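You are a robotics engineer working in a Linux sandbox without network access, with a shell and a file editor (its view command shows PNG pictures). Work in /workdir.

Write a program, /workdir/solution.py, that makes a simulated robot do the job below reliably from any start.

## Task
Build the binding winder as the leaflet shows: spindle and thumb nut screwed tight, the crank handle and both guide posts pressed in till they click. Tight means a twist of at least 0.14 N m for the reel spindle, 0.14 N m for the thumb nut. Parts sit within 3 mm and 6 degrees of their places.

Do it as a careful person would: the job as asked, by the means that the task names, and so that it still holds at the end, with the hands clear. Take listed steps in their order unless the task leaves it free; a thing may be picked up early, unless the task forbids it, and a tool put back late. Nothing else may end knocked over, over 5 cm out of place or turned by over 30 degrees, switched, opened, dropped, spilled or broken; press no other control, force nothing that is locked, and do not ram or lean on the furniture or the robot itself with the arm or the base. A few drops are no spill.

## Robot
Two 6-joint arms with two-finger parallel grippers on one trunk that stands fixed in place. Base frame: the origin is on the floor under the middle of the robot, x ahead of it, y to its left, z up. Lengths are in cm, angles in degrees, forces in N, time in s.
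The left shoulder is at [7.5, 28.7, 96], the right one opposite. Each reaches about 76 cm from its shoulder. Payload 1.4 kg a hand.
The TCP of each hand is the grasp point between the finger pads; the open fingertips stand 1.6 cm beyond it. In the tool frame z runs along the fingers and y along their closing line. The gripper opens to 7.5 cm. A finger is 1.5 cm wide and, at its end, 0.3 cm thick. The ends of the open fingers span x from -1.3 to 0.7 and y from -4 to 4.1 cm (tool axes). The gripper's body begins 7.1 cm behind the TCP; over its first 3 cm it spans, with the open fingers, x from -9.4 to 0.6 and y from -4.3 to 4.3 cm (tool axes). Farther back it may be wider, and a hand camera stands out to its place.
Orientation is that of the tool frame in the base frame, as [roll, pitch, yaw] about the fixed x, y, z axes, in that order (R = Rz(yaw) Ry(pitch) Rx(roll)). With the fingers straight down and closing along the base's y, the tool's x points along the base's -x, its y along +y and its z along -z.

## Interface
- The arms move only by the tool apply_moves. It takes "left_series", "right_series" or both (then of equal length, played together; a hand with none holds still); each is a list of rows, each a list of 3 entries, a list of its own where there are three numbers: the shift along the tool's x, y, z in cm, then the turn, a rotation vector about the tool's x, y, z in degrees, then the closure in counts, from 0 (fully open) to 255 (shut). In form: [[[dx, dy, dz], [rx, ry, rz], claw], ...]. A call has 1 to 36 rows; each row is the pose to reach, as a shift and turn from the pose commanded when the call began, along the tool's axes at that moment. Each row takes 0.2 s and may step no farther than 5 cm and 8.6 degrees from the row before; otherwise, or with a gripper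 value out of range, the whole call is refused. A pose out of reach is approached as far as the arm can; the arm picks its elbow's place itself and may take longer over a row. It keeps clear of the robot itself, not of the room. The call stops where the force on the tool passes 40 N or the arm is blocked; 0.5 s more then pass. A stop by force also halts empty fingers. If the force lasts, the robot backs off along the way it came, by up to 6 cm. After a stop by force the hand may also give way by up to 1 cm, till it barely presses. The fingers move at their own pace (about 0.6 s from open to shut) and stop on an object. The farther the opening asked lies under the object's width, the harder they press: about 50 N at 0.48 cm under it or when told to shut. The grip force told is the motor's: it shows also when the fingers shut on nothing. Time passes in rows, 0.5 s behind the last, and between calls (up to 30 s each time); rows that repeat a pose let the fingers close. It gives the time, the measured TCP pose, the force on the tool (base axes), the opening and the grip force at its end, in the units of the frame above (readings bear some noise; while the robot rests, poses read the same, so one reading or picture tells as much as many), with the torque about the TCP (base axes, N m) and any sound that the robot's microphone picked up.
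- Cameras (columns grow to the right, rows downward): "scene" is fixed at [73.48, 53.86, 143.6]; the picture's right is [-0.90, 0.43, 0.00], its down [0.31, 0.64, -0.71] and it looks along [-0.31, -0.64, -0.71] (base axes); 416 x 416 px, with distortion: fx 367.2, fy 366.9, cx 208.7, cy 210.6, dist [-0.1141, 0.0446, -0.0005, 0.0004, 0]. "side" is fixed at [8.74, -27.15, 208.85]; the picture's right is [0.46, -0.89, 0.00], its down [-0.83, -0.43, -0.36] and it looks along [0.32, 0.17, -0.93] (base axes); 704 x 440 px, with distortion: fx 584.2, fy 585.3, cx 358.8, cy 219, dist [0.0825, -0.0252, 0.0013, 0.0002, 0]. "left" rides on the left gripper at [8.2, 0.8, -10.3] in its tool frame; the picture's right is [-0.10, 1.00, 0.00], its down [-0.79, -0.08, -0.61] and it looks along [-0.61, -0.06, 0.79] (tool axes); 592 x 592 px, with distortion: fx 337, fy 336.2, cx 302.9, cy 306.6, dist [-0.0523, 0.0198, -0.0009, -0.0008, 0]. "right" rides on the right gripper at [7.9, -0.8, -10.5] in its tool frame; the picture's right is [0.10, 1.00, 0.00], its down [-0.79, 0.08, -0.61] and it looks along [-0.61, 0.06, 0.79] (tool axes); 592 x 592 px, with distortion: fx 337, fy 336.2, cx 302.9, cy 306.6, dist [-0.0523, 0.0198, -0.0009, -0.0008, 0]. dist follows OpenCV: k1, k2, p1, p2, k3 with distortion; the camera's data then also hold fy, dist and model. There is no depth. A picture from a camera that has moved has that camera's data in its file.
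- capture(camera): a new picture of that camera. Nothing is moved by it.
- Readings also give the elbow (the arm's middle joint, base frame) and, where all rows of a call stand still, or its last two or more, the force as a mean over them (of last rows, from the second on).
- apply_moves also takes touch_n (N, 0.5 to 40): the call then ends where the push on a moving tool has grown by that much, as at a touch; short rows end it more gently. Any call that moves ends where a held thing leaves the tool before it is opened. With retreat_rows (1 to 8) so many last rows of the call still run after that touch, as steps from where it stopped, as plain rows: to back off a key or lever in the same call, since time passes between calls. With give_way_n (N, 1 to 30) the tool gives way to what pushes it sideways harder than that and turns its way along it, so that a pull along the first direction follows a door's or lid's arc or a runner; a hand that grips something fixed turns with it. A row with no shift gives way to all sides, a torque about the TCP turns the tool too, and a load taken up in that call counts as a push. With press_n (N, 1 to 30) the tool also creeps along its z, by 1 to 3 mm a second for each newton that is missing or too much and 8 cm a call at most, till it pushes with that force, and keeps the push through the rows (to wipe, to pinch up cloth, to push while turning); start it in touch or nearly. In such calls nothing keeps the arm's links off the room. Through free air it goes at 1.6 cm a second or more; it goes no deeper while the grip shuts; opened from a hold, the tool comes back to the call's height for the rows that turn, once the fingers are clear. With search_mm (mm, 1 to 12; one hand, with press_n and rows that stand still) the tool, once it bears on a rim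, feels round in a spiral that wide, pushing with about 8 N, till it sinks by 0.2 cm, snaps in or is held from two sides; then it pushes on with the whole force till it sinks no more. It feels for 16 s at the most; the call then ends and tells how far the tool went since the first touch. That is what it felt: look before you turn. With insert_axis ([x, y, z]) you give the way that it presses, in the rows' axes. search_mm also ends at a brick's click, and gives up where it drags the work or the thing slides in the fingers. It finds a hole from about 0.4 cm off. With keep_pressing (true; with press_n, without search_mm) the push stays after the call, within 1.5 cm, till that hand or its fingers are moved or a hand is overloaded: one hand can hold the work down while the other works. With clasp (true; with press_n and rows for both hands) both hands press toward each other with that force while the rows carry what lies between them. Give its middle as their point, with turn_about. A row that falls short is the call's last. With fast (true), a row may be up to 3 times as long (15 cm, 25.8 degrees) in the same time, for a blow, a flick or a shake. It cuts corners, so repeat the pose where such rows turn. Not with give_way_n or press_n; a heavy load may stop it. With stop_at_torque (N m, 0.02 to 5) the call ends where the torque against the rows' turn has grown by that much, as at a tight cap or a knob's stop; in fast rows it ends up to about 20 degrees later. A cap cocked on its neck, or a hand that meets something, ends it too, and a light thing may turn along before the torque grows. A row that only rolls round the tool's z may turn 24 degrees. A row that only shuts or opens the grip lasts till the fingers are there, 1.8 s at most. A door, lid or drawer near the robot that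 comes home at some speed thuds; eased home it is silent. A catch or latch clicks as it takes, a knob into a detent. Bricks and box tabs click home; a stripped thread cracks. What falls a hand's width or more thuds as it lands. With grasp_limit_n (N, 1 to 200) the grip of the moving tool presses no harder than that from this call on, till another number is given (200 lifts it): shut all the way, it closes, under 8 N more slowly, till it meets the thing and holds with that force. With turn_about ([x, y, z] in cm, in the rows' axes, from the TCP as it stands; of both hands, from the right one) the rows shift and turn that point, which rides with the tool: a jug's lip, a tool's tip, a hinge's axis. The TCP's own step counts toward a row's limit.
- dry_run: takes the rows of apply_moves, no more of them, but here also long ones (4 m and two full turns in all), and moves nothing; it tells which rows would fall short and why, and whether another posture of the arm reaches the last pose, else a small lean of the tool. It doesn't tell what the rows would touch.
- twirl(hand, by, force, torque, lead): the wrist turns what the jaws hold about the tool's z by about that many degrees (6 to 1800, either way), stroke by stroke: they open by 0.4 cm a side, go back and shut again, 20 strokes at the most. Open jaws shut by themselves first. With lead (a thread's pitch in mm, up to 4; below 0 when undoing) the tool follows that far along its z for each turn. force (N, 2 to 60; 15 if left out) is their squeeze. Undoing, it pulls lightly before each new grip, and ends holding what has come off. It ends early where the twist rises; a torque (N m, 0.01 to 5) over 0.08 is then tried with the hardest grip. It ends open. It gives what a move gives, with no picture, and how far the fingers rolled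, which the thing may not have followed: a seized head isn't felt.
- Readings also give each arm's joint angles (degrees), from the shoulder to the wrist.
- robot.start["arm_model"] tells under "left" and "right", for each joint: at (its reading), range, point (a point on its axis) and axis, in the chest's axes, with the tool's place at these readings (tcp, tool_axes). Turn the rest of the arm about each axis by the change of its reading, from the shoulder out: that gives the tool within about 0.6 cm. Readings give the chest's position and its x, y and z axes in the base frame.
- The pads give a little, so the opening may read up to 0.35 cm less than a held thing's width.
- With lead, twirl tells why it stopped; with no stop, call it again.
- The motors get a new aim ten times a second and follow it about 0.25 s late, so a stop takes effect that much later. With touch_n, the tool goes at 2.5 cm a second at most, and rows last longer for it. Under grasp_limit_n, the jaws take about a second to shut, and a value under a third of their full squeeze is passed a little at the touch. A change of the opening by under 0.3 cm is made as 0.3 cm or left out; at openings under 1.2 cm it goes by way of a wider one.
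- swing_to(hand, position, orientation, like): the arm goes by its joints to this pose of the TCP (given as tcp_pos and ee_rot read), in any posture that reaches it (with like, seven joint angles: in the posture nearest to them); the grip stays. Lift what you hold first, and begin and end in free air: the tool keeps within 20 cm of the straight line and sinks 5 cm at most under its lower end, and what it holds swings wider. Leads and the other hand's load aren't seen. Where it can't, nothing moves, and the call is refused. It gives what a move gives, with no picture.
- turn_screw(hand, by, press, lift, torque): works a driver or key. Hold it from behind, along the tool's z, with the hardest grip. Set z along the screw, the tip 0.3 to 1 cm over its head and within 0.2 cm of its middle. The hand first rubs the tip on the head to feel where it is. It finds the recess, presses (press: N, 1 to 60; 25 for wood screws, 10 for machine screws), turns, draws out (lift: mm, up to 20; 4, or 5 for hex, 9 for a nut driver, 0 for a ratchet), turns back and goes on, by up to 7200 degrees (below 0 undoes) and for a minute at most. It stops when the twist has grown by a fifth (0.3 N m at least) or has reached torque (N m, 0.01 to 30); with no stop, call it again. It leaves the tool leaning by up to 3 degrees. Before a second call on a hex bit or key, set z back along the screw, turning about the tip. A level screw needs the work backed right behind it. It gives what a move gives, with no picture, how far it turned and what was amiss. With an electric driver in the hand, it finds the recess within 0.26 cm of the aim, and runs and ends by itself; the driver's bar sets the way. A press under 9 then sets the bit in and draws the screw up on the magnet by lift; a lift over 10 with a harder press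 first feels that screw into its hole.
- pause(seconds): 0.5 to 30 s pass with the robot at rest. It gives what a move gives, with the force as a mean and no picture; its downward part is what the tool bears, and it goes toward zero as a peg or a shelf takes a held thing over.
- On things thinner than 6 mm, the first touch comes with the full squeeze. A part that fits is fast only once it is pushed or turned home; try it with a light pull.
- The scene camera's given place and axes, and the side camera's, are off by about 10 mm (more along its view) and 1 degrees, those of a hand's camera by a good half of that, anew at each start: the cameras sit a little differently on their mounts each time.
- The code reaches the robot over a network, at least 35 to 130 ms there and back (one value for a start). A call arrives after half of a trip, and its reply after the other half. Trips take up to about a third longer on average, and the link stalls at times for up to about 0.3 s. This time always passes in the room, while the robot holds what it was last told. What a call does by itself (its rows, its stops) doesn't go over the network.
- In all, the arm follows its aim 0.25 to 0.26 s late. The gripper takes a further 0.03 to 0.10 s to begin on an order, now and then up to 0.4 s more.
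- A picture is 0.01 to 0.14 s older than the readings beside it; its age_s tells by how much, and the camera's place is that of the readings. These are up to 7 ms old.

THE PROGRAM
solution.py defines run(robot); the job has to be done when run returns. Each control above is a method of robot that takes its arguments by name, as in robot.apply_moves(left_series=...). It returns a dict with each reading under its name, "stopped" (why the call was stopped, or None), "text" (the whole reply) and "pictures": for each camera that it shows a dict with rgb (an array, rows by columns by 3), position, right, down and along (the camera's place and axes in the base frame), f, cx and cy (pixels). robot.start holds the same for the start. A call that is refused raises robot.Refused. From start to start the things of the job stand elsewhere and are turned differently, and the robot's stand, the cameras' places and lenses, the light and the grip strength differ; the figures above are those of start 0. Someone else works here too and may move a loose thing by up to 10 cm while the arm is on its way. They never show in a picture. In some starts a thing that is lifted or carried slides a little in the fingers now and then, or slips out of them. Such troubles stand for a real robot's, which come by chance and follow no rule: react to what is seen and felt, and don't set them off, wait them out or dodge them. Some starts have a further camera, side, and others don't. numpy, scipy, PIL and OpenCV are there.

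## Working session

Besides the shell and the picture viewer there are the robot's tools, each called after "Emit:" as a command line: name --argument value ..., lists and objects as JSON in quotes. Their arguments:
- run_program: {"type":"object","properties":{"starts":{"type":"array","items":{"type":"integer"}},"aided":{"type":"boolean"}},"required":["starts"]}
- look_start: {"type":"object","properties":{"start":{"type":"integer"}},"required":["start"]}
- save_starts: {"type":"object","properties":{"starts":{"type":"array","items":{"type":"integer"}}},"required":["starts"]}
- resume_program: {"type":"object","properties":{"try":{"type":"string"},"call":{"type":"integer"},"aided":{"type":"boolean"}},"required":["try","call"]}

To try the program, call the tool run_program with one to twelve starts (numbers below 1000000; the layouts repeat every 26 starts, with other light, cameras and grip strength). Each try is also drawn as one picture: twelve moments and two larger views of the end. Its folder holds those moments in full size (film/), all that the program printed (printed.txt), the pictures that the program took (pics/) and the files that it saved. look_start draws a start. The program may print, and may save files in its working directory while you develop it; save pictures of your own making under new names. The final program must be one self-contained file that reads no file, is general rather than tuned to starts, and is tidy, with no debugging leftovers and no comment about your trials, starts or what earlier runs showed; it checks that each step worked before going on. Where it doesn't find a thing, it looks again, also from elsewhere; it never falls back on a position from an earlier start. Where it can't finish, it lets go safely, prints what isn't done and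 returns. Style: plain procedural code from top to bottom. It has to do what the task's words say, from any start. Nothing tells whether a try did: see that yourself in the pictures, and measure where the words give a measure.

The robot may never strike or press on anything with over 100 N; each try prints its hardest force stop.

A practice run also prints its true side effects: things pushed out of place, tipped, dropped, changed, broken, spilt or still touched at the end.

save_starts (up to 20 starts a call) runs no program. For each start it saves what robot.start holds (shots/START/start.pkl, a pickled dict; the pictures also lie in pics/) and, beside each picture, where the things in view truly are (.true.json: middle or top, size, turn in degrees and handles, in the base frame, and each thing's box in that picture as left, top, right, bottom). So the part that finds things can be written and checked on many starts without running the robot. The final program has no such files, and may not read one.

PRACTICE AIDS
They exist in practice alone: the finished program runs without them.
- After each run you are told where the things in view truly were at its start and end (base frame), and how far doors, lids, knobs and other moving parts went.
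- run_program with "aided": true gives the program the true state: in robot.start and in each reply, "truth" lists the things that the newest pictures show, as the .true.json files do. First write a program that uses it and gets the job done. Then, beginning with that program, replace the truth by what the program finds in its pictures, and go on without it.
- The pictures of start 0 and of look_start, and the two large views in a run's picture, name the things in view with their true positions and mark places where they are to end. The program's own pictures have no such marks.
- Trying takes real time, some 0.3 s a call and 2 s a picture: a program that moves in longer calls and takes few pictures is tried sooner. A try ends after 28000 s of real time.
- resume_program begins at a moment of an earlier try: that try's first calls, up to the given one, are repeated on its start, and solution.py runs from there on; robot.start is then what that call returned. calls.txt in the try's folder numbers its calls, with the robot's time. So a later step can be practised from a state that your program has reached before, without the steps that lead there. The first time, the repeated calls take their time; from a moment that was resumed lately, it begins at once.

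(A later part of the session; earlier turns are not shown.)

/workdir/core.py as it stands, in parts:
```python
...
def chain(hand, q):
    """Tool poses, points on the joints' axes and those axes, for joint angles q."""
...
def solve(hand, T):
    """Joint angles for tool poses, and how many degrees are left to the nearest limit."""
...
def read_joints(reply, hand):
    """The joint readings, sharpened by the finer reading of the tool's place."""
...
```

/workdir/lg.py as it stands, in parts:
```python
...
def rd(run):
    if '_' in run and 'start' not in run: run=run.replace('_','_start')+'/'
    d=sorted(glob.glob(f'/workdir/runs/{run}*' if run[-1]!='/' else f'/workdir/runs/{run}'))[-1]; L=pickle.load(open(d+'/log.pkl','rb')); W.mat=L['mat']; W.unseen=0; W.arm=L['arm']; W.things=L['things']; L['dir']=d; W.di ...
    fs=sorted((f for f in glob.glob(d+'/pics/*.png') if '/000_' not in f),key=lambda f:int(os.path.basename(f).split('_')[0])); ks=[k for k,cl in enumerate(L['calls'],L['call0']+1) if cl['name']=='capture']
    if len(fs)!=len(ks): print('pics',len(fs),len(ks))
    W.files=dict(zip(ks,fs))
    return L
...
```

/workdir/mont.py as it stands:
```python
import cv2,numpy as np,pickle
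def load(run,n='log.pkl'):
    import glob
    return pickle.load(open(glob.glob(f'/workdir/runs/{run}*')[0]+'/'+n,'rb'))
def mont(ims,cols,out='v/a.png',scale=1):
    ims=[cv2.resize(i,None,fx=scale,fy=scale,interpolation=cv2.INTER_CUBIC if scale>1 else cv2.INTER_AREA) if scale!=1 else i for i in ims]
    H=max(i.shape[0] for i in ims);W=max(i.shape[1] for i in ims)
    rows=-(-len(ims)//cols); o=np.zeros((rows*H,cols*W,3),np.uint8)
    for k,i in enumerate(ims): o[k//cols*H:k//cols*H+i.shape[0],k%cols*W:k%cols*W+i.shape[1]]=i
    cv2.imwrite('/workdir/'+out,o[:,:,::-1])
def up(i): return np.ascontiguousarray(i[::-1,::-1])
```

```bash
cd /workdir && cat src/k_screw.py src/l_main.py
```

```text
# ---------------------------------------------------------------- turning and screwing

PITCH = .125
THREAD_TURNS = 6
TIGHT = .14


def around(T, axis, angles):
    """The pose T turned about the upright line through a point."""
    return pose(axis, spin(2, angles)) @ pose(-np.asarray(axis)) @ T


def turn_about(stroke, start, end, speed, push=None):
    """Swings the tool about the stroke's axis, between two angles counted from where the stroke begins."""
    poses = around(stroke.tool, stroke.axis, np.linspace(start, end, int(abs(end - start) / 4) + 2))
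    if not drive(stroke.hand, paced(stroke.hand, joint_path(stroke.hand, poses), speed), push=push):
        raise Trouble("the " + stroke.hand + " hand was stopped in a turn")


def twist(stroke):
    """The torque (N m) against a clockwise turn about the stroke's axis, with the joints' friction in it."""
    lever = (tool(stroke.hand)[:3, 3] - stroke.axis) / 100
    return world.reply[stroke.hand + "_ft_torque"][2] + np.cross(lever, world.arm[stroke.hand].force)[2]


def begin_strokes(name, by, widest=False):
    """Puts open fingers round a part such that they can turn it, clockwise if by is negative."""
    stroke = plan_strokes(name, abs(by), widest)
    stroke.tool = around(stroke.tool, world.things[name][:3, 3], -min(stroke.by, by) * (by > 0))
    stroke.axis = world.things["spindle" if name == "crank" else name][:3, 3]
    note("strokes", name, stroke.hand, 180 - tilt(stroke.hold.poses[0]), stroke.hold.width, stroke.by, by)
    approach(name, stroke.hand, inv(world.things[name]) @ stroke.tool, stroke.hold)
    glide(stroke.hand, stroke.tool, .6)
    return stroke


def take_hold(name, stroke, force):
    home_in(stroke.hand, stroke.tool, carry(stroke.tool, PAD), .15, height_tolerance=.15)
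    shut_on(name, stroke.hand, stroke.hold, force)


def turn_part(name, by, force, speed):
    """Turns a part stroke by stroke, with a grip so light that the fingers slip once the part is fast."""
    stroke = begin_strokes(name, by)
    by = np.clip(by, -stroke.by, stroke.by) if name == "crank" else by
    count = int(np.ceil(abs(by) / stroke.by))
    for k in range(count):
        if k:
            turn_about(stroke, by / count, 0, 3.5)
        take_hold(name, stroke, force)
        turn_about(stroke, 0, by / count, speed, -UP * (name in THREADED))
        note("stroke", name, by / count, twist(stroke))
        set_fingers(stroke.hand, stroke.hold.opening, 200)
        sunk = np.clip(-by / count / 360 * PITCH, 0, max(offset(name)[1], 0)) * (name in THREADED)
        stroke.tool, world.things[name] = shifted(stroke.tool, -sunk * UP), shifted(world.things[name], -sunk * UP)
    for turning in {"cream", name} if name in ("cream", "crank") else ():
        world.things[turning] = around(world.things[turning], stroke.axis, by)
    rise(stroke.hand)


def tighten(name):
    """Turns a part on in small steps with a firm grip. Tells whether the twist got well past what is asked.

    The same steps with open fingers first show how much of the reading is the arm's own friction."""
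    stroke = begin_strokes(name, -18, widest=True)
    angles, idle, felt = -np.arange(0, min(stroke.by, 18) + 1, 3), [], [0]
    for start, end in zip(angles, angles[1:]):
        turn_about(stroke, start, end, .6)
        idle.append(twist(stroke))
    turn_about(stroke, angles[-1], 0, 1.5)
    take_hold(name, stroke, 200)
    for start, end, friction in zip(angles, angles[1:], idle):
        turn_about(stroke, start, end, .6, -UP)
        felt.append(twist(stroke) - friction)
        note("firm", name, end, friction, felt[-1])
        tight = felt[-1] > TIGHT + .12 or min(felt[-2:]) > TIGHT + .02
        if tight:
            break
    let_go(stroke.hand)
    return tight


def screw_tight(name):
    """Runs a part down its thread and tightens it."""
    for _ in range(6):
        turn_part(name, -360 * np.clip(offset(name)[1] / PITCH, .15, THREAD_TURNS) - 55, 30 if name == "spindle" else 12, 2.2)
        if not inspect(name):
            raise Trouble("the " + name + " has left its thread")
        if is_on(name, .2) and tighten(name) and inspect(name) and is_on(name, .2):
            return
    raise Trouble("the " + name + " does not get tight")


def turn_socket(handle):
    """Turns the cream flange, by its hub or by the crank, till the socket points along the base as in the leaflet."""
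    for tolerance in (2.4, 2.4, 3, 3.5, 4):
        miss = wrap(heading(world.things["base"][:3, 0]) - heading((seat_of("crank") - world.things["spindle"])[:3, 3]))
        note("socket", miss)
        if abs(miss) < tolerance:
            return
        turn_part(handle, miss, 18, 1.5 if handle == "cream" else .5)
        if not inspect(handle):
            raise Trouble("the " + handle + " has left its place")
    raise Trouble("the socket does not stay in line")


# ---------------------------------------------------------------- the job

def is_fitted(name):
    if name in PRESSED:
        return name in world.clicked and is_on(name, .4, 1.0)
    return is_on(name, STEPS[name].rests + .22)


def locate(name):
    """Finds a part, whether it is on its place already or loose."""
    near_seat = name in world.things and offset(name)[0] < 2.5
    if not (near_seat and inspect(name)):
        find(name)


def watcher_in_way(hand):
    """Whether the other arm stands where this one has to rise."""
    way = joints_for(hand, line(tool(hand), above(hand, tool(hand), world.arm[hand].gap)))[0]
    return apart(hand, arm_skin(hand, way)).min() < 5.5


def leave(name, hand):
    """Lets go of a part on its place and looks how it sits."""
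    world.things[name], world.arm[hand].held = place_of(name), None
    set_fingers(hand, world.arm[hand].hold.opening, 200)
    if watcher_in_way(hand):
        park(OTHER[hand])
    world.things[name] = shifted(seat_of(name), STEPS[name].rests * UP)
    rise(hand)
    if not inspect(name):
        raise Trouble("the " + name + " is not on its place")


def put_on(name):
    """Brings a part onto its place. A push fit binds when it leans in the fingers; a new grip there sets it straight."""
    hand, goal, near = fetch(name)
    slide_on(name, hand, goal, near)
    if name in PRESSED:
        press_home(name, hand)
    leave(name, hand)
    if name in PRESSED and name not in world.clicked and is_on(name, .45):
        plan = plan_move(name, goals_for(name))
        if plan.final and np.isfinite(plan.cost):
            take(name, plan)
            press_home(name, plan.hand)
            leave(name, plan.hand)
    if not is_fitted(name):
        raise Trouble("the " + name + " does not sit in its place")


def do_step(name):
    """Carries out one step of the leaflet, from wherever its part is now."""
    empty_hands(name)
    if not holder(name):
        locate(name)
    if holder(name) or not is_fitted(name):
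        put_on(name)
    if name in THREADED:
        screw_tight(name)
    if name in ("cream", "crank"):
        turn_socket(name)
    yaw = heading(world.things[name][:3, 0]) - heading(seat_of(name)[:3, 0]) if name == "cream" else 0
    world.things[name] = seat_of(name) @ pose(R=spin(2, yaw))


def works(action, *arguments):
    """Tells whether an action went through; if not, the mishap is kept in mind."""
    try:
        action(*arguments)
        return True
    except (Trouble, world.robot.Refused, ValueError, LookupError, cv2.error) as trouble:
        note("TROUBLE", arguments[0] if arguments else "", str(trouble), "" if isinstance(trouble, Trouble) else traceback.format_exc()[-700:])
        world.upset = str(trouble)
        return False


def come_free(hand):
    """Lifts a hand off its work. A part that is fast on its place is let go."""
    arm = world.arm[hand]
    rest(hand)
    if arm.held in world.clicked or not arm.held and arm.opening == 0:
        let_go(hand)
    elif not works(rise, hand) and arm.held and offset(arm.held)[0] < 1:
        rest(hand)
        let_go(hand)


def sight_from_aside(hand):
    """Measures anew how a part lies in a hand, with the help of the other hand's camera."""
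    name, azimuth = world.arm[hand].held, heading(np.cross(tool(hand)[:3, 1], UP)) + np.array([85, -85])
    points = carry(place_of(name), np.outer([-.2, .4, 1], form_of(name).top * UP))
    sight_held(hand, [look(hand)] + look_at(OTHER[hand], points, [name], azimuth, 35, 21))
    park(OTHER[hand])


def back_off():
    """After a mishap: frees the hands, shuns the pose that was being tried, and looks whether anything has moved."""
    if world.trying:
        world.arm[world.trying[0]].shunned.append(world.trying[1])
    world.unseen, world.trying = 0, None
    for hand in HANDS:
        if not is_parked(hand):
            works(come_free, hand)
    for hand in 2 * HANDS:
        if not world.arm[hand].held:
            works(park, hand)
    for hand in HANDS:
        if world.arm[hand].held:
            works(sight_from_aside, hand)
    if "block" in world.things and "base" in world.things:
        find("base")
        views = look_closely("block")
        if views:
            refind("block", views)
    world.upset = None


def persist(tries, action, *arguments):
    """Tries an action again after each mishap. Tells whether it worked."""
    return any((not world.upset or works(back_off)) and works(action, *arguments) for _ in range(tries))


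def find_everything():
    world.unseen = 12.2
    for hand in HANDS:
        park(hand)
    views = look_all_over()
    note("survey", view=views)
    for name in ("base", "block", "post1", "post2", "teal", "cream", "roll", "spacer", "nut", "spindle", "crank"):
        find_in(name, views)
    if "base" not in world.things or "block" not in world.things:
        raise Trouble("the base or the post block is not in view")
    world.unseen = 0


def clear_hands():
    empty_hands()
    for hand in HANDS:
        park(hand)


def build():
    """Goes through the leaflet. The reel turns at a touch, so the crank is checked once more at the end."""
    while world.to_do:
        name = world.to_do[0]
        checkpoint(name)
        for later in world.to_do[1:] if name in ("spindle", "teal", "cream") else ():
            persist(3, bring_out, later)
        if not persist(7, do_step, name):
            return
        note("DONE", name)
        world.to_do.pop(0)
    if not persist(3, do_step, "crank"):
        world.to_do.append("crank")


def run(robot):
    wake(robot)
    world.things, world.clicked, world.to_do = {}, set(), list(STEPS)
    world.upset = world.trying = world.doubted = None
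    if not any(works(find_mat) for _ in range(3)):
        print("Nothing done (" + world.upset + ")")
        return
    world.upset = None
    if persist(2, find_everything):
        build()
    reason = world.upset
    persist(3, clear_hands)
    print("Not done: " + ", ".join(world.to_do) + " (" + reason + ")" if world.to_do else "The winder is built.")
```

```bash
cd /workdir && cat lg.py | head -60; ls runs/044_start87 | head -40; sed -n 266,276p runs/044_start87/calls.txt; cat runs/044_start87/printed.txt | head -20
```

```text
import re,cv2,glob,sys,pickle,os,numpy as np,core as c
from mont import mont
np.set_printoptions(precision=2, suppress=True, linewidth=170)
c.note=lambda *a,**k:None
W=c.world
NM={'winder base':'base','post block':'block','reel spindle':'spindle','spacer ring':'spacer','teal reel flange':'teal','pink binding roll':'roll','cream reel flange':'cream','thumb nut':'nut','crank handle':'crank','guide post':'post'}
def rd(run):
    if '_' in run and 'start' not in run: run=run.replace('_','_start')+'/'
    d=sorted(glob.glob(f'/workdir/runs/{run}*' if run[-1]!='/' else f'/workdir/runs/{run}'))[-1]; L=pickle.load(open(d+'/log.pkl','rb')); W.mat=L['mat']; W.unseen=0; W.arm=L['arm']; W.things=L['things']; L['dir']=d; W.dir=d
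    fs=sorted((f for f in glob.glob(d+'/pics/*.png') if '/000_' not in f),key=lambda f:int(os.path.basename(f).split('_')[0])); ks=[k for k,cl in enumerate(L['calls'],L['call0']+1) if cl['name']=='capture']
    if len(fs)!=len(ks): print('pics',len(fs),len(ks))
    W.files=dict(zip(ks,fs))
    return L
def full(v):
    if v.rgb is None:
        v.rgb=cv2.imread(W.files[v.call])[:,:,::-1].copy(); v.smooth=cv2.GaussianBlur(v.rgb.astype(np.float32),(0,0),1.0)
    return v
def at(e):
    for a in e['arm'].values(): a.__dict__.setdefault('shunned',[])
    W.arm=e['arm']; W.things=dict(e['things']); return [full(v) for v in e['views']]
def tru(t,n):
    return [(*x['centre'],x['yaw'],x['tilt']) for x in t or [] if NM.get(x['name'])==n.rstrip('12')]
def drawn(v,names,centre=None,half=None,size=600):
    if centre is None: m=np.array([296,296.]); r=296
    else: m=c.project(v,centre); r=half*v.K[0,0]/c.norm(centre-v.T[:3,3])
    s=size/2/r; M=np.array([[-s,0,size/2+s*m[0]],[0,-s,size/2+s*m[1]]]); o=cv2.warpAffine(v.rgb,M,(size,size),flags=cv2.INTER_CUBIC if s>1 else cv2.INTER_AREA)
    for n in names:
        T=W.things[n]
        for h,a in W.arm.items():
            if a.held==n: T=v.hands[h][0]@a.grip
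        for p in c.visible_edges(v,n,T)[1]: cv2.circle(o,tuple(np.rint((M@[*p,1])*16).astype(int).tolist()),12,(0,255,0),-1,cv2.LINE_AA,4)
    return o
def name_in(e): return next((x for x in e['text'].split() if x in e['things']),None)
def pics(L,calls,cols=4,half=None,size=400,draw=True):
    ims=[]; seen=set()
    for e in L['log'][::-1]:
        if e['call'] in calls and e['views']:
            n=name_in(e)
            for v in at(e)[::-1]:
                if v.call in seen: continue
                seen.add(v.call)
                o=drawn(v,list(W.things) if draw else [],None if not half else c.middle_of(n,W.things[n]),half,size); cv2.putText(o,f"{v.call} {e['text'][:24]}",(4,14),0,.5,(255,255,0),1); ims.append(o)
    mont(ims[::-1],cols)
def text(L,a,b,skip=(),only=None):
    for e in L['log']:
        w=e['text'].split()[0]
        if a<=e['call']<=b and w not in skip and (not only or w in only):
            n=name_in(e); t=tru(e['truth'],n) if n else []
            print(e['call'],re.sub(r'(?<![0-9])0\.','.',' '.join(e['text'].split())[:130].replace('[ ','[').replace(' ]',']')),*(['T(%.1f %.1f %.1f %d %d)'%x for x in t] if w not in('plan','at','base','carrier') else []))
if __name__=='__main__':
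    L=rd(sys.argv[1]); m=sys.argv[2]
    if m=='t': text(L,int(sys.argv[3]),int(sys.argv[4]),*( [(),sys.argv[5][1:].split(',')] if len(sys.argv)>5 and sys.argv[5][0]=='+' else [sys.argv[5].split(',')] if len(sys.argv)>5 else []))
    if m=='p': pics(L,[int(x) for x in sys.argv[3].split(',')],int(sys.argv[4]),float(sys.argv[5]) or None,int(sys.argv[6]),len(sys.argv)<8)
    if m=='r':
        ims=[]
        for k in sys.argv[3].split(','):
            f=W.files[int(k)]; s=int(sys.argv[5]); o=cv2.resize(cv2.imread(f)[::-1,::-1,::-1],(s,s),interpolation=cv2.INTER_AREA); cv2.putText(o,k,(4,14),0,.5,(255,255,0),1); ims.append(o)
        mont(ims,int(sys.argv[4]))
    if m=='c':
        last=None
calls.txt
cp_crank_708.pkl
cp_cream_370.pkl
cp_nut_429.pkl
cp_post1_740.pkl
cp_post2_771.pkl
cp_roll_342.pkl
cp_spacer_227.pkl
cp_spindle_48.pkl
cp_teal_258.pkl
film
film.png
log.pkl
pics
printed.txt
solution.py
266 735.1 s apply_moves
267 737.3 s apply_moves
268 737.4 s capture
269 743.7 s apply_moves
270 743.7 s capture
271 746.3 s apply_moves
272 747.1 s swing_to
273 749.5 s apply_moves
274 750.3 s swing_to
275 751.5 s apply_moves
276 753.7 s apply_moves
271 teal the left hand is held back  
273 left the left hand is held back  
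291 teal no hand gets at the teal  
456 nut the left hand is held back  
The winder is built.
```

```bash
cd /workdir && cat x_dbg.py; cat src/f_space.py
```

```text
import pickle, time, copy, traceback
np.set_printoptions(precision=2, suppress=True, linewidth=170)
LOG, CALLS = [], []
RESUME = None


def strip(v):
    v = copy.copy(v)
    v.smooth = v.rgb = None
    return v


def note(*a, view=None, tag=None, located=False):
    if tag is not None:
        tag.located = located
        tag.call = len(CALLS) + world.call0
        return
    text = ' '.join(('%.2f' % x if isinstance(x, float) else str(x)) for x in a)
    if a[0] in ('TROUBLE',):
        world.troubles = getattr(world, 'troubles', 0) + 1
        if world.troubles < 7:
            print(len(CALLS) + world.call0, text[8:70], 'EXCEPTION' * ('File' in text))
    views = [] if view is None else view if isinstance(view, list) else [view]
    LOG.append(dict(text=text, call=len(CALLS) + world.call0, clock=world.reply.get('clock'), views=[strip(v) for v in views], things={n: place_of(n) for n in world.things},
                    arm={h: lean_copy(a) for h, a in world.arm.items()}, truth=getattr(world, 'truth', None)))


def lean_copy(a):
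    a = copy.copy(a)
    a.sights = []
    return a


class Logged:
    def __init__(s, robot):
        s.robot, s.start, s.Refused = robot, robot.start, robot.Refused

    def __getattr__(s, name):
        def call(**kw):
            r = getattr(s.robot, name)(**kw)
            if 'truth' in r:
                world.truth = r['truth']
            CALLS.append(dict(name=name, kw={k: v for k, v in kw.items() if 'series' not in k}, hand=[h for h in HANDS if h + '_series' in kw],
                              reply={k: v for k, v in r.items() if k not in ('pictures', 'text')}, aim={h: a.aim for h, a in world.arm.items()},
                              held={h: a.held for h, a in world.arm.items()}))
            return r
        return call


def checkpoint(name):
    d = {k: v for k, v in vars(world).items() if k not in ('robot',)}
    d['call0'] = len(CALLS) + world.call0
    pickle.dump(d, open('cp_%s_%d.pkl' % (name, d['call0']), 'wb'))
    finish()


def finish():
    pickle.dump(dict(log=LOG, calls=CALLS, call0=world.call0, arm=world.arm, mat=world.mat, things=world.things), open('log.pkl', 'wb'))


real_run = run


def run(robot):
    world.call0 = 0
    try:
        if RESUME:
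            vars(world).update(pickle.load(open('/workdir/runs/' + RESUME + '.pkl', 'rb')))
            world.robot = Logged(robot)
            resumed()
        else:
            real_run(Logged(robot))
    except Exception:
        print(traceback.format_exc()[-600:])
    finally:
        finish()


def resumed():
    if holder(world.to_do[0]):
        works(check_grips)
        print(persist(7, do_step, world.to_do[0]), world.upset)
        return
    build()
    print(world.to_do, world.upset)
    persist(3, clear_hands)


# ---------------------------------------------------------------- free space and ways through it

MAP_STEP, MAP_CORNER, MAP_SIZE = .25, np.array([-10.0, -90.0]), np.array([480, 720])
MAP = MAP_CORNER + MAP_STEP * np.moveaxis(np.indices(MAP_SIZE), 0, -1)
MARGINS = np.array([0, .25, .5, 1, 1.5, 2.25], np.float32)
AZIMUTHS = np.arange(-180, 180, 10.0)
PARKED = np.array([42, -8, 100, 72, 0, 0.0])
JOINT_RANGE = np.array([[-95, -40, 28, -85, -70, -112], [95, 100, 160, 85, 70, 112]])


def map_cells(points):
    cells = np.clip(np.rint((points[..., :2] - MAP_CORNER) / MAP_STEP).astype(int), 0, MAP_SIZE - 1)
    return cells[..., 0], cells[..., 1]


def table_heights(*without):
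    """The heights of the table and of the things that rest on it."""
    heights = (MAT_Z - .3 * (np.abs(MAP - world.mat) > MAT_HALF).any(-1) - 3 * (MAP[..., 0] < world.mat[0] - 20.2)).astype(np.float32)
    for T, body in bodies_except(*without, *(arm.held for arm in world.arm.values())):
        points = carry(T, body.points)
        cells = cv2.convexHull(np.rint((points[:, :2] - MAP_CORNER) / MAP_STEP * 16).astype(np.int32)[:, ::-1].copy())
        heights = np.maximum(heights, cv2.fillConvexPoly(np.zeros_like(heights), cells, float(points[:, 2].max()), shift=4))
    return heights


def relief(*without):
    """The heights that the arms keep above, grown sideways by each of the margins."""
    x, ahead, aside = MAP[..., 0], MAP[..., 0] - world.mat[0], np.abs(MAP[..., 1] - world.mat[1])
    leaflet = (aside < 27) * np.clip((ahead - MAT_HALF[0] - 1) * 1.5, 0, 28)
    beside_mat = 35 * ((aside > MAT_HALF[1] + 6) & (ahead > 8))
    own_shelf = (x < 18) * 12 + (x < 11) * 20
    heights = np.maximum(table_heights(*without), MAT_Z + np.max([leaflet, beside_mat, own_shelf, 0 * x + world.unseen], axis=0))
    discs = [cv2.getStructuringElement(cv2.MORPH_ELLIPSE, (2 * int(m / MAP_STEP) + 1,) * 2) for m in MARGINS]
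    return np.stack([cv2.dilate(heights.astype(np.float32), disc) for disc in discs], -1)


def clearance(ground, points):
    return np.minimum(MARGINS, points[..., 2:].astype(np.float32) - ground[map_cells(points)]).max(-1)


def link_skin(hand, q):
    """Points round the forearm and the wrist."""
    elbow, wrist, neck = np.moveaxis(chain(hand, q)[1][..., 2:5, None, :], -3, 0)
    middles = np.concatenate([elbow + (wrist - elbow) * np.array([[0, .25, .5, .7, .85]]).T, wrist + (neck - wrist) * np.array([[0, .33, .67, 1]]).T], -2)
    ball = 4.5 * unit(np.vstack([np.eye(3), -np.eye(3), circle(1, -1, count=6)]))
    return (middles[..., None, :] + ball).reshape(middles.shape[:-2] + (-1, 3))


def arm_skin(hand, q, gap=None):
    """Points on the arm, the hand and what it holds."""
    arm = world.arm[hand]
    points = hand_skin(arm.gap if gap is None else gap)
    if arm.held:
        points = np.vstack([points, carry(arm.grip, form_of(arm.held).skin)])
    return np.concatenate([carry(true_tool(hand, q, 0, arm.error), points), link_skin(hand, q)], -2)


def apart(hand, points, claimed=()):
    """How near these points of an arm come to the other arm, as it stands and in the postures claimed for it."""
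    other = arm_skin(OTHER[hand], np.array([world.arm[OTHER[hand]].q, *claimed]))
    return np.minimum(cKDTree(other.reshape(-1, 3)).query(points, distance_upper_bound=8)[0].min(-1), 8)


def joint_line(*postures):
    return np.vstack([np.linspace(a, b, int(np.abs(b - a).max() / 2) + 2)[k > 0:] for k, (a, b) in enumerate(zip(postures, postures[1:]))])


def route(hand, goal, gap, detours=150):
    """A joint path to goal that keeps clear of everything, over it where needed; None if there is none."""
    start, ground = world.arm[hand].q, relief()
    ends = arm_skin(hand, np.array([start, goal]), gap)
    if apart(hand, ends[1]) < 4:
        return None
    at_ends, least_apart = clearance(ground, ends).min(1, keepdims=True), min(6, apart(hand, ends).min() - .3)

    def is_free(*postures):
        points = arm_skin(hand, joint_line(*postures), gap)
        wanted = np.minimum(1.4, (at_ends - .55 + .3 * norm(points[:, None] - ends)).min(1))
        return (clearance(ground, points) >= wanted).all() and apart(hand, points).min() > least_apart

    tucked = [np.r_[q[0], PARKED[1:4], q[4:]] for q in (start, goal)]
    ways = [(start, goal)]
    for lift in (5, 10, 16, 24, 34):
        a, b = (np.array([q[0], max(q[1] - lift, min(q[1], -25)), *q[2:]]) for q in (start, goal))
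        ways += [(start, a, b, goal)] + [(start, a, *tucked, b, goal)] * (lift > 12)
    for way in ways:
        if is_free(*way):
            return joint_line(*way)
    swerves = np.random.default_rng(0).normal([0, -10, 0, 0, 0, 0], [7, 10, 16, 16, 12, 14], (detours, 6))
    vias = [next((via for via in np.clip(end + swerves, *JOINT_RANGE) if is_free(end, via) and is_free(via, tuck)), None)
            for end, tuck in zip((start, goal), tucked)]
    if vias[0] is None or vias[1] is None or not is_free(*tucked):
        return None
    return joint_line(start, vias[0], *([] if is_free(*vias) else tucked), vias[1], goal)


def travel(hand, goal, opening=None, strict=True):
    """Takes the arm through free air to these joint readings, with the fingers as narrow as they may be on the way."""
    arm = world.arm[hand]
    gap = arm.gap if opening is None else min(arm.gap, opening)
    path = route(hand, goal, gap)
    if path is None and not is_parked(OTHER[hand]) and world.arm[OTHER[hand]].held is None:
        park(OTHER[hand])
        path = route(hand, goal, gap)
    if path is None:
        raise Trouble("no free way for the " + hand + " arm")
    rows = paced(hand, path, 2.6 if arm.held else 3.8)
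    if opening is not None:
        opening = np.where(np.arange(len(rows)) < len(rows) - 4, min(arm.opening, opening), opening)
    if not drive(hand, rows, opening) and (strict or world.halted):
        raise Trouble("the " + hand + " arm was stopped on its way")


def parking(hand):
    return PARKED * [SIDE[hand], 1, 1, 1, 1, 1]


def is_parked(hand):
    return np.abs(world.arm[hand].q - parking(hand)).max() < 4


def park(hand):
    if not is_parked(hand):
        travel(hand, parking(hand))


def strain(q, room):
    """How awkward a posture is."""
    return np.where(room > .3, 3 * np.exp(-room / 5) + (q[..., 4] / 60) ** 2 + (q[..., 5] / 110) ** 2, np.inf)


def viewpoints(hand, point, distance, azimuth, pitch, claimed=()):
    """Joint readings from which the hand's camera sees a point, the best first, with their costs."""
    D, A, P = (a.ravel() for a in np.meshgrid(distance * np.array([1, 1.2, 1.5, 1.9]), AZIMUTHS, np.arange(-30, 61, 10.0)))
    R = tool_axes(A, P)
    sight = R @ spin(1, -18)[:, 2]
    T = pose(point - D[:, None] * sight - R @ world.arm[hand].mount[:3, 3], R)
    q, room = joints_for(hand, T)
    aside = np.abs(wrap(A[:, None] - np.atleast_1d(azimuth))).min(1)
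    cost = strain(q, room - 2) + (aside / 30) ** 2 + ((P - pitch) / 20) ** 2 + 4 * (D / distance - 1)
    order, ground, found = np.argsort(cost)[:np.isfinite(cost).sum()], relief(), []
    for k in (order[first:first + 100] for first in range(0, len(order), 100)):
        points = arm_skin(hand, q[k], 7.5)
        distances = apart(hand, points, claimed)
        free = (clearance(ground, points).min(-1) > 1.6) & (distances > world.arms_apart)
        found += [(cost[i] + (8 - d) / 2, q[i], point - D[i] * sight[i]) for i, d in zip(k[free], distances[free])]
        if len(found) > 40:
            break
    return sorted(found, key=lambda f: f[0])


def look_at(hand, points, names, azimuth, pitch, distance, claimed=()):
    """Takes the hand's camera to where it sees these points of the named things well, and looks. Returns that view in a list, or none."""
    points, other = np.reshape(points, (-1, 3)), OTHER[hand]
    in_front = hand_bodies(tool(other), world.arm[other].gap) + bodies_except(*names)
    found = viewpoints(hand, points.mean(0), distance, azimuth, pitch, claimed)
    for _, q, _ in sorted(found, key=lambda f: f[0] + 25 * blocked(points, f[2], in_front, .1).mean())[:6]:
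        if route(hand, q, world.arm[hand].gap, 40) is not None:
            travel(hand, q, 7.5, strict=False)
            view = look(hand)
            return [view] if in_picture(view, project(view, points.mean(0)), 60) else []
    return []


def way_off(T):
    """The direction nearest to straight up in which open fingers leave what is between them."""
    return unit(UP - T[..., :3, 1] * T[..., 2:3, 1])


def above(hand, T, gap, least=2.5):
    """The nearest pose from which the hand can travel: straight over T or, for an empty hand, also back from it."""
    ground, steps = relief(), np.arange(0, 16, .5)
    up, back = way_off(T), -T[:3, 2]
    ways = np.array([up] if world.arm[hand].held else [up, unit(up + back), back, unit(back - up * (back @ up - .3))])
    poses = pose(steps[:, None] * ways[:, None]) @ T
    q, room = joints_for(hand, poses)
    ease = np.minimum(clearance(ground, arm_skin(hand, q, gap)).min(-1), 1.5)
    usable = np.logical_and.accumulate((room >= np.minimum(.2, room[:, :1])) & (ease >= np.minimum(ease[:, :1], .25) - .01), 1)
    worth = 10 * ease + 3 * np.minimum(steps, least) - .3 * steps - .5 * np.arange(len(ways))[:, None]
    return poses[np.unravel_index(np.where(usable, worth, -np.inf).argmax(), worth.shape)]


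def rise(hand, least=2.5):
    glide(hand, above(hand, tool(hand), world.arm[hand].gap, least), 1.0)
```

```bash
cd /workdir && cat > t47.py <<'E'
import lg,numpy as np,core as c
L=lg.rd('044_87')
for k in (269,271,272,273,274,275,455,456,457,458):
    cl=L['calls'][k-1]; r=cl['reply']
    print(k,cl['name'],cl['hand'],{a:b for a,b in r.items() if a not in('truth',) and not a.startswith('right') and 'chest' not in a})
E
python3 t47.py | cut -c1-900
```

```text
269 apply_moves ['left'] {'stopped': None, 'clock': 743.7, 'left_tcp_pos': [66.74, 2.49, 92.66], 'left_ee_rot': [178.0, 52.1, 159.8], 'left_force': [-0.3, -0.7, 1.0], 'left_ft_torque': [0.06, 0.0, -0.04], 'left_finger_gap': 3.0, 'left_grasp_force': 40.1, 'left_joint angles': [25.7, 62.9, 0.0, 34.2, 31.0, 96.3, 3.4], 'left_elbow': [28.98, 18.9, 108.0], "left joints allow a turn about the tool's z of": [120.0, -110.0]}
271 apply_moves ['left'] {'stopped': None, 'clock': 746.3, 'left_tcp_pos': [66.91, 2.95, 92.53], 'left_ee_rot': [176.6, 52.8, 159.3], 'left_force': [6.6, -4.3, 1.0], 'left_ft_torque': [0.02, 0.09, -0.02], 'left_finger_gap': 3.0, 'left_grasp_force': 40.0, 'left_joint angles': [25.6, 61.3, 0.0, 38.1, 28.1, 97.3, 3.0], 'left_elbow': [28.7, 19.09, 108.7], "left joints allow a turn about the tool's z of": [120.0, -110.0]}
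272 swing_to [] {'stopped': None, 'clock': 747.1, 'left_tcp_pos': [66.92, 2.88, 92.49], 'left_ee_rot': [176.6, 52.7, 159.3], 'left_force': [3.1, -0.7, 0.1], 'left_ft_torque': [-0.01, -0.04, 0.01], 'left_finger_gap': 3.0, 'left_grasp_force': 39.8, 'left_joint angles': [25.6, 61.7, 0.0, 37.3, 28.6, 97.2, 3.0], 'left_elbow': [28.81, 19.1, 108.49]}
273 apply_moves ['left'] {'stopped': None, 'clock': 749.5, 'left_tcp_pos': [67.23, 2.43, 92.69], 'left_ee_rot': [176.5, 51.6, 159.0], 'left_force': [8.0, -3.1, -0.1], 'left_ft_torque': [-0.02, -0.01, -0.03], 'left_finger_gap': 3.0, 'left_grasp_force': 39.8, 'left_joint angles': [25.8, 68.0, 0.0, 23.8, 36.8, 97.2, 3.0], 'left_elbow': [29.79, 18.5, 105.91], "left joints allow a turn about the tool's z of": [120.0, -110.0]}
274 swing_to [] {'stopped': None, 'clock': 750.3, 'left_tcp_pos': [66.79, 2.69, 91.0], 'left_ee_rot': [176.2, 49.1, 158.7], 'left_force': [3.7, -1.8, -0.4], 'left_ft_torque': [0.06, 0.06, 0.0], 'left_finger_gap': 3.0, 'left_grasp_force': 39.7, 'left_joint angles': [25.8, 69.9, 0.0, 22.5, 38.8, 97.2, 3.0], 'left_elbow': [30.1, 18.3, 105.1]}
275 apply_moves ['left'] {'stopped': None, 'clock': 751.5, 'left_tcp_pos': [66.99, 2.62, 91.34], 'left_ee_rot': [176.3, 49.8, 158.9], 'left_force': [4.4, -2.6, 1.1], 'left_mean force': [5.08, -2.65, -0.04], 'left_ft_torque': [0.05, 0.08, -0.02], 'left_finger_gap': 4.71, 'left_grasp_force': 0.0, 'left_joint angles': [25.8, 69.7, 0.0, 22.5, 38.3, 97.2, 3.0], 'left_elbow': [30.1, 18.43, 105.22], "left joints allow a turn about the tool's z of": [120.0, -110.0]}
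455 apply_moves ['left'] {'stopped': None, 'clock': 1147.0, 'left_tcp_pos': [65.92, 2.6, 88.19], 'left_ee_rot': [177.6, 48.8, 160.3], 'left_force': [-5.1, 3.2, 0.2], 'left_mean force': [-4.58, 2.81, 0.24], 'left_ft_torque': [-0.04, -0.06, -0.03], 'left_finger_gap': 4.52, 'left_grasp_force': 0.0, 'left_joint angles': [26.1, 63.6, 0.0, 41.0, 26.9, 97.3, 4.3], 'left_elbow': [29.02, 18.7, 107.69], "left joints allow a turn about the tool's z of": [120.0, -110.0]}
456 apply_moves ['left'] {'stopped': None, 'clock': 1149.5, 'left_tcp_pos': [65.82, 2.64, 88.81], 'left_ee_rot': [177.2, 46.6, 160.0], 'left_force': [-0.1, 1.4, -1.2], 'left_ft_torque': [-0.02, -0.08, -0.02], 'left_finger_gap': 4.52, 'left_grasp_force': 0.0, 'left_joint angles': [26.1, 67.5, 0.0, 30.7, 35.5, 97.3, 4.3], 'left_elbow': [29.71, 18.4, 106.09], "left joints allow a turn about the tool's z of": [120.0, -110.0]}
457 swing_to [] {'stopped': None, 'clock': 1150.2, 'left_tcp_pos': [65.84, 2.68, 89.1], 'left_ee_rot': [177.2, 46.9, 160.1], 'left_force': [-0.7, 0.0, -0.2], 'left_ft_torque': [-0.01, -0.02, 0.0], 'left_finger_gap': 4.52, 'left_grasp_force': 0.1, 'left_joint angles': [26.1, 66.9, 0.0, 31.4, 35.2, 97.2, 4.2], 'left_elbow': [29.6, 18.39, 106.3]}
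458 apply_moves ['left'] {'stopped': None, 'clock': 1152.3, 'left_tcp_pos': [64.06, 3.26, 90.55], 'left_ee_rot': [176.9, 45.2, 159.7], 'left_force': [0.0, 0.7, -2.2], 'left_ft_torque': [-0.01, -0.09, -0.07], 'left_finger_gap': 4.52, 'left_grasp_force': 0.0, 'left_joint angles': [26.3, 60.4, 0.0, 39.7, 35.0, 97.4, 4.3], 'left_elbow': [28.41, 18.89, 109.01], "left joints allow a turn about the tool's z of": [120.0, -110.0]}
```

```bash
cd /workdir && cat > t47.py <<'E'
import lg,numpy as np,core as c
L=lg.rd('044_87')
for k in (268,269,270,271,272,273,274,275,276,455,456,457,458):
    cl=L['calls'][k-1]; r=cl['reply']
    if 'left_tcp_pos' not in r: print(k,cl['name']); continue
    q=c.read_joints(r,'left')
    nxt=L['calls'][k]['aim']['left']
    print(k,cl['name'],'q',q,'aim after',nxt,c.chain('left',nxt)[0][:3,3],r['left_tcp_pos'], c.solve('left',c.chain('left',nxt)[0])[1])
for e in L['log']:
    if 268<=e['call']<=276: print(e['call'],e['text'][:150],e['arm']['left'].lag, e['arm']['left'].aim, e['arm']['left'].lead)
E
python3 t47.py | cut -c1-400
```

```text
268 capture
269 apply_moves q [-25.71  62.9   34.25  31.05   6.32  -3.4 ] aim after [-25.54  64.04  35.34  29.82   6.53  -3.46] [66.86  2.73 90.94] [66.74, 2.49, 92.66] 3.940845205316954
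270 capture
271 apply_moves q [-25.57  61.31  38.1   28.09   7.3   -2.98] aim after [-25.57  61.31  38.1   28.09   7.3   -2.98] [66.91  2.95 92.53] [66.91, 2.95, 92.53] 5.177995218951281
272 swing_to q [-25.6   61.72  37.31  28.59   7.23  -3.  ] aim after [-25.57  61.31  38.1   28.09   7.3   -2.98] [66.91  2.95 92.53] [66.92, 2.88, 92.49] 5.177995218951281
273 apply_moves q [-25.83  68.05  23.81  36.78   7.22  -3.01] aim after [-25.83  68.05  23.81  36.78   7.22  -3.01] [67.22  2.44 92.69] [67.23, 2.43, 92.69] 0.37121828289222947
274 swing_to q [-25.79  69.86  22.51  38.84   7.2   -2.98] aim after [-25.83  68.05  23.81  36.78   7.22  -3.01] [67.22  2.44 92.69] [66.79, 2.69, 91.0] 0.37121828289222947
275 apply_moves q [-25.77  69.7   22.49  38.28   7.23  -3.02] aim after [-25.83  68.05  23.81  36.78   7.22  -3.01] [67.22  2.44 92.69] [66.99, 2.62, 91.34] 0.37121828289222947
276 apply_moves q [-25.9   61.37  34.01  34.43   7.29  -3.12] aim after [-26.25  60.73  32.45  35.2    7.99  -3.79] [65.95  2.69 95.25] [65.91, 2.99, 93.63] 2.8044421772393946
455 apply_moves q [-26.12  63.6   41.03  26.94   7.27  -4.28] aim after [-26.41  64.88  41.15  27.61   7.79  -4.93] [65.41  2.6  86.52] [65.92, 2.6, 88.19] 6.716384151077968
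456 apply_moves q [-26.13  67.5   30.72  35.53   7.28  -4.27] aim after [-26.13  67.5   30.72  35.53   7.28  -4.27] [65.82  2.64 88.81] [65.82, 2.64, 88.81] 2.199964300146817
457 swing_to q [-26.08  66.91  31.38  35.17   7.24  -4.22] aim after [-26.13  67.5   30.72  35.53   7.28  -4.27] [65.82  2.64 88.81] [65.84, 2.68, 89.1] 2.199964300146817
458 apply_moves q [-26.35  60.42  39.73  35.03   7.39  -4.3 ] aim after [-26.56  58.32  38.87  35.94   7.88  -4.9 ] [64.09  3.09 93.19] [64.06, 3.26, 90.55] 5.55014283694657
268 sight teal 0.00 0.62 [ 0.03  1.36 -0.05  0.13 -0.02  0.08] 3.00 [ 1.07  1.11  0.99  1.34  1.03  1.04  0.01 -0.01 -0.31  0.   -0.    0.03  0.    0.   -0.02  0.16 -0.45  0.    0.86] [ 3.97 73.42 43.62 12.7  -1.56  1.85] [ 0.28 -1.    1.    1.   -1.    0.19]
270 sight teal 0.00 0.64 [ 0.21 -0.3  -0.31 -0.04 -0.05  0.04] 3.00 [ 1.07  1.11  0.99  1.34  1.03  1.04  0.01 -0.01 -0.31  0.   -0.    0.03  0.    0.   -0.02  0.16 -0.45  0.    0.86] [-25.54  64.04  35.34  29.82   6.53  -3.46] [-0.01  1.   -0.01  0.01  0.01 -0.01]
271 TROUBLE teal the left hand is held back  [ 1.09  1.06  1.01  1.36  0.99  1.02  0.01  0.01 -0.3  -0.01 -0.03  0.02  0.    0.01 -0.02  0.08 -0.45  0.    0.64] [-25.14  60.22  39.17  25.99   7.73  -2.37] [ 1. -1.  1. -1.  1.  1.]
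273 TROUBLE left the left hand is held back  [ 1.09  1.    0.94  1.38  0.99  1.02  0.01 -0.02 -0.25 -0.   -0.03  0.02  0.    0.   -0.01  0.12 -0.45  0.    0.77] [-25.95  66.08  24.62  37.61   7.55  -3.25] [-0.93  1.   -1.    1.    0.39 -0.36]
```

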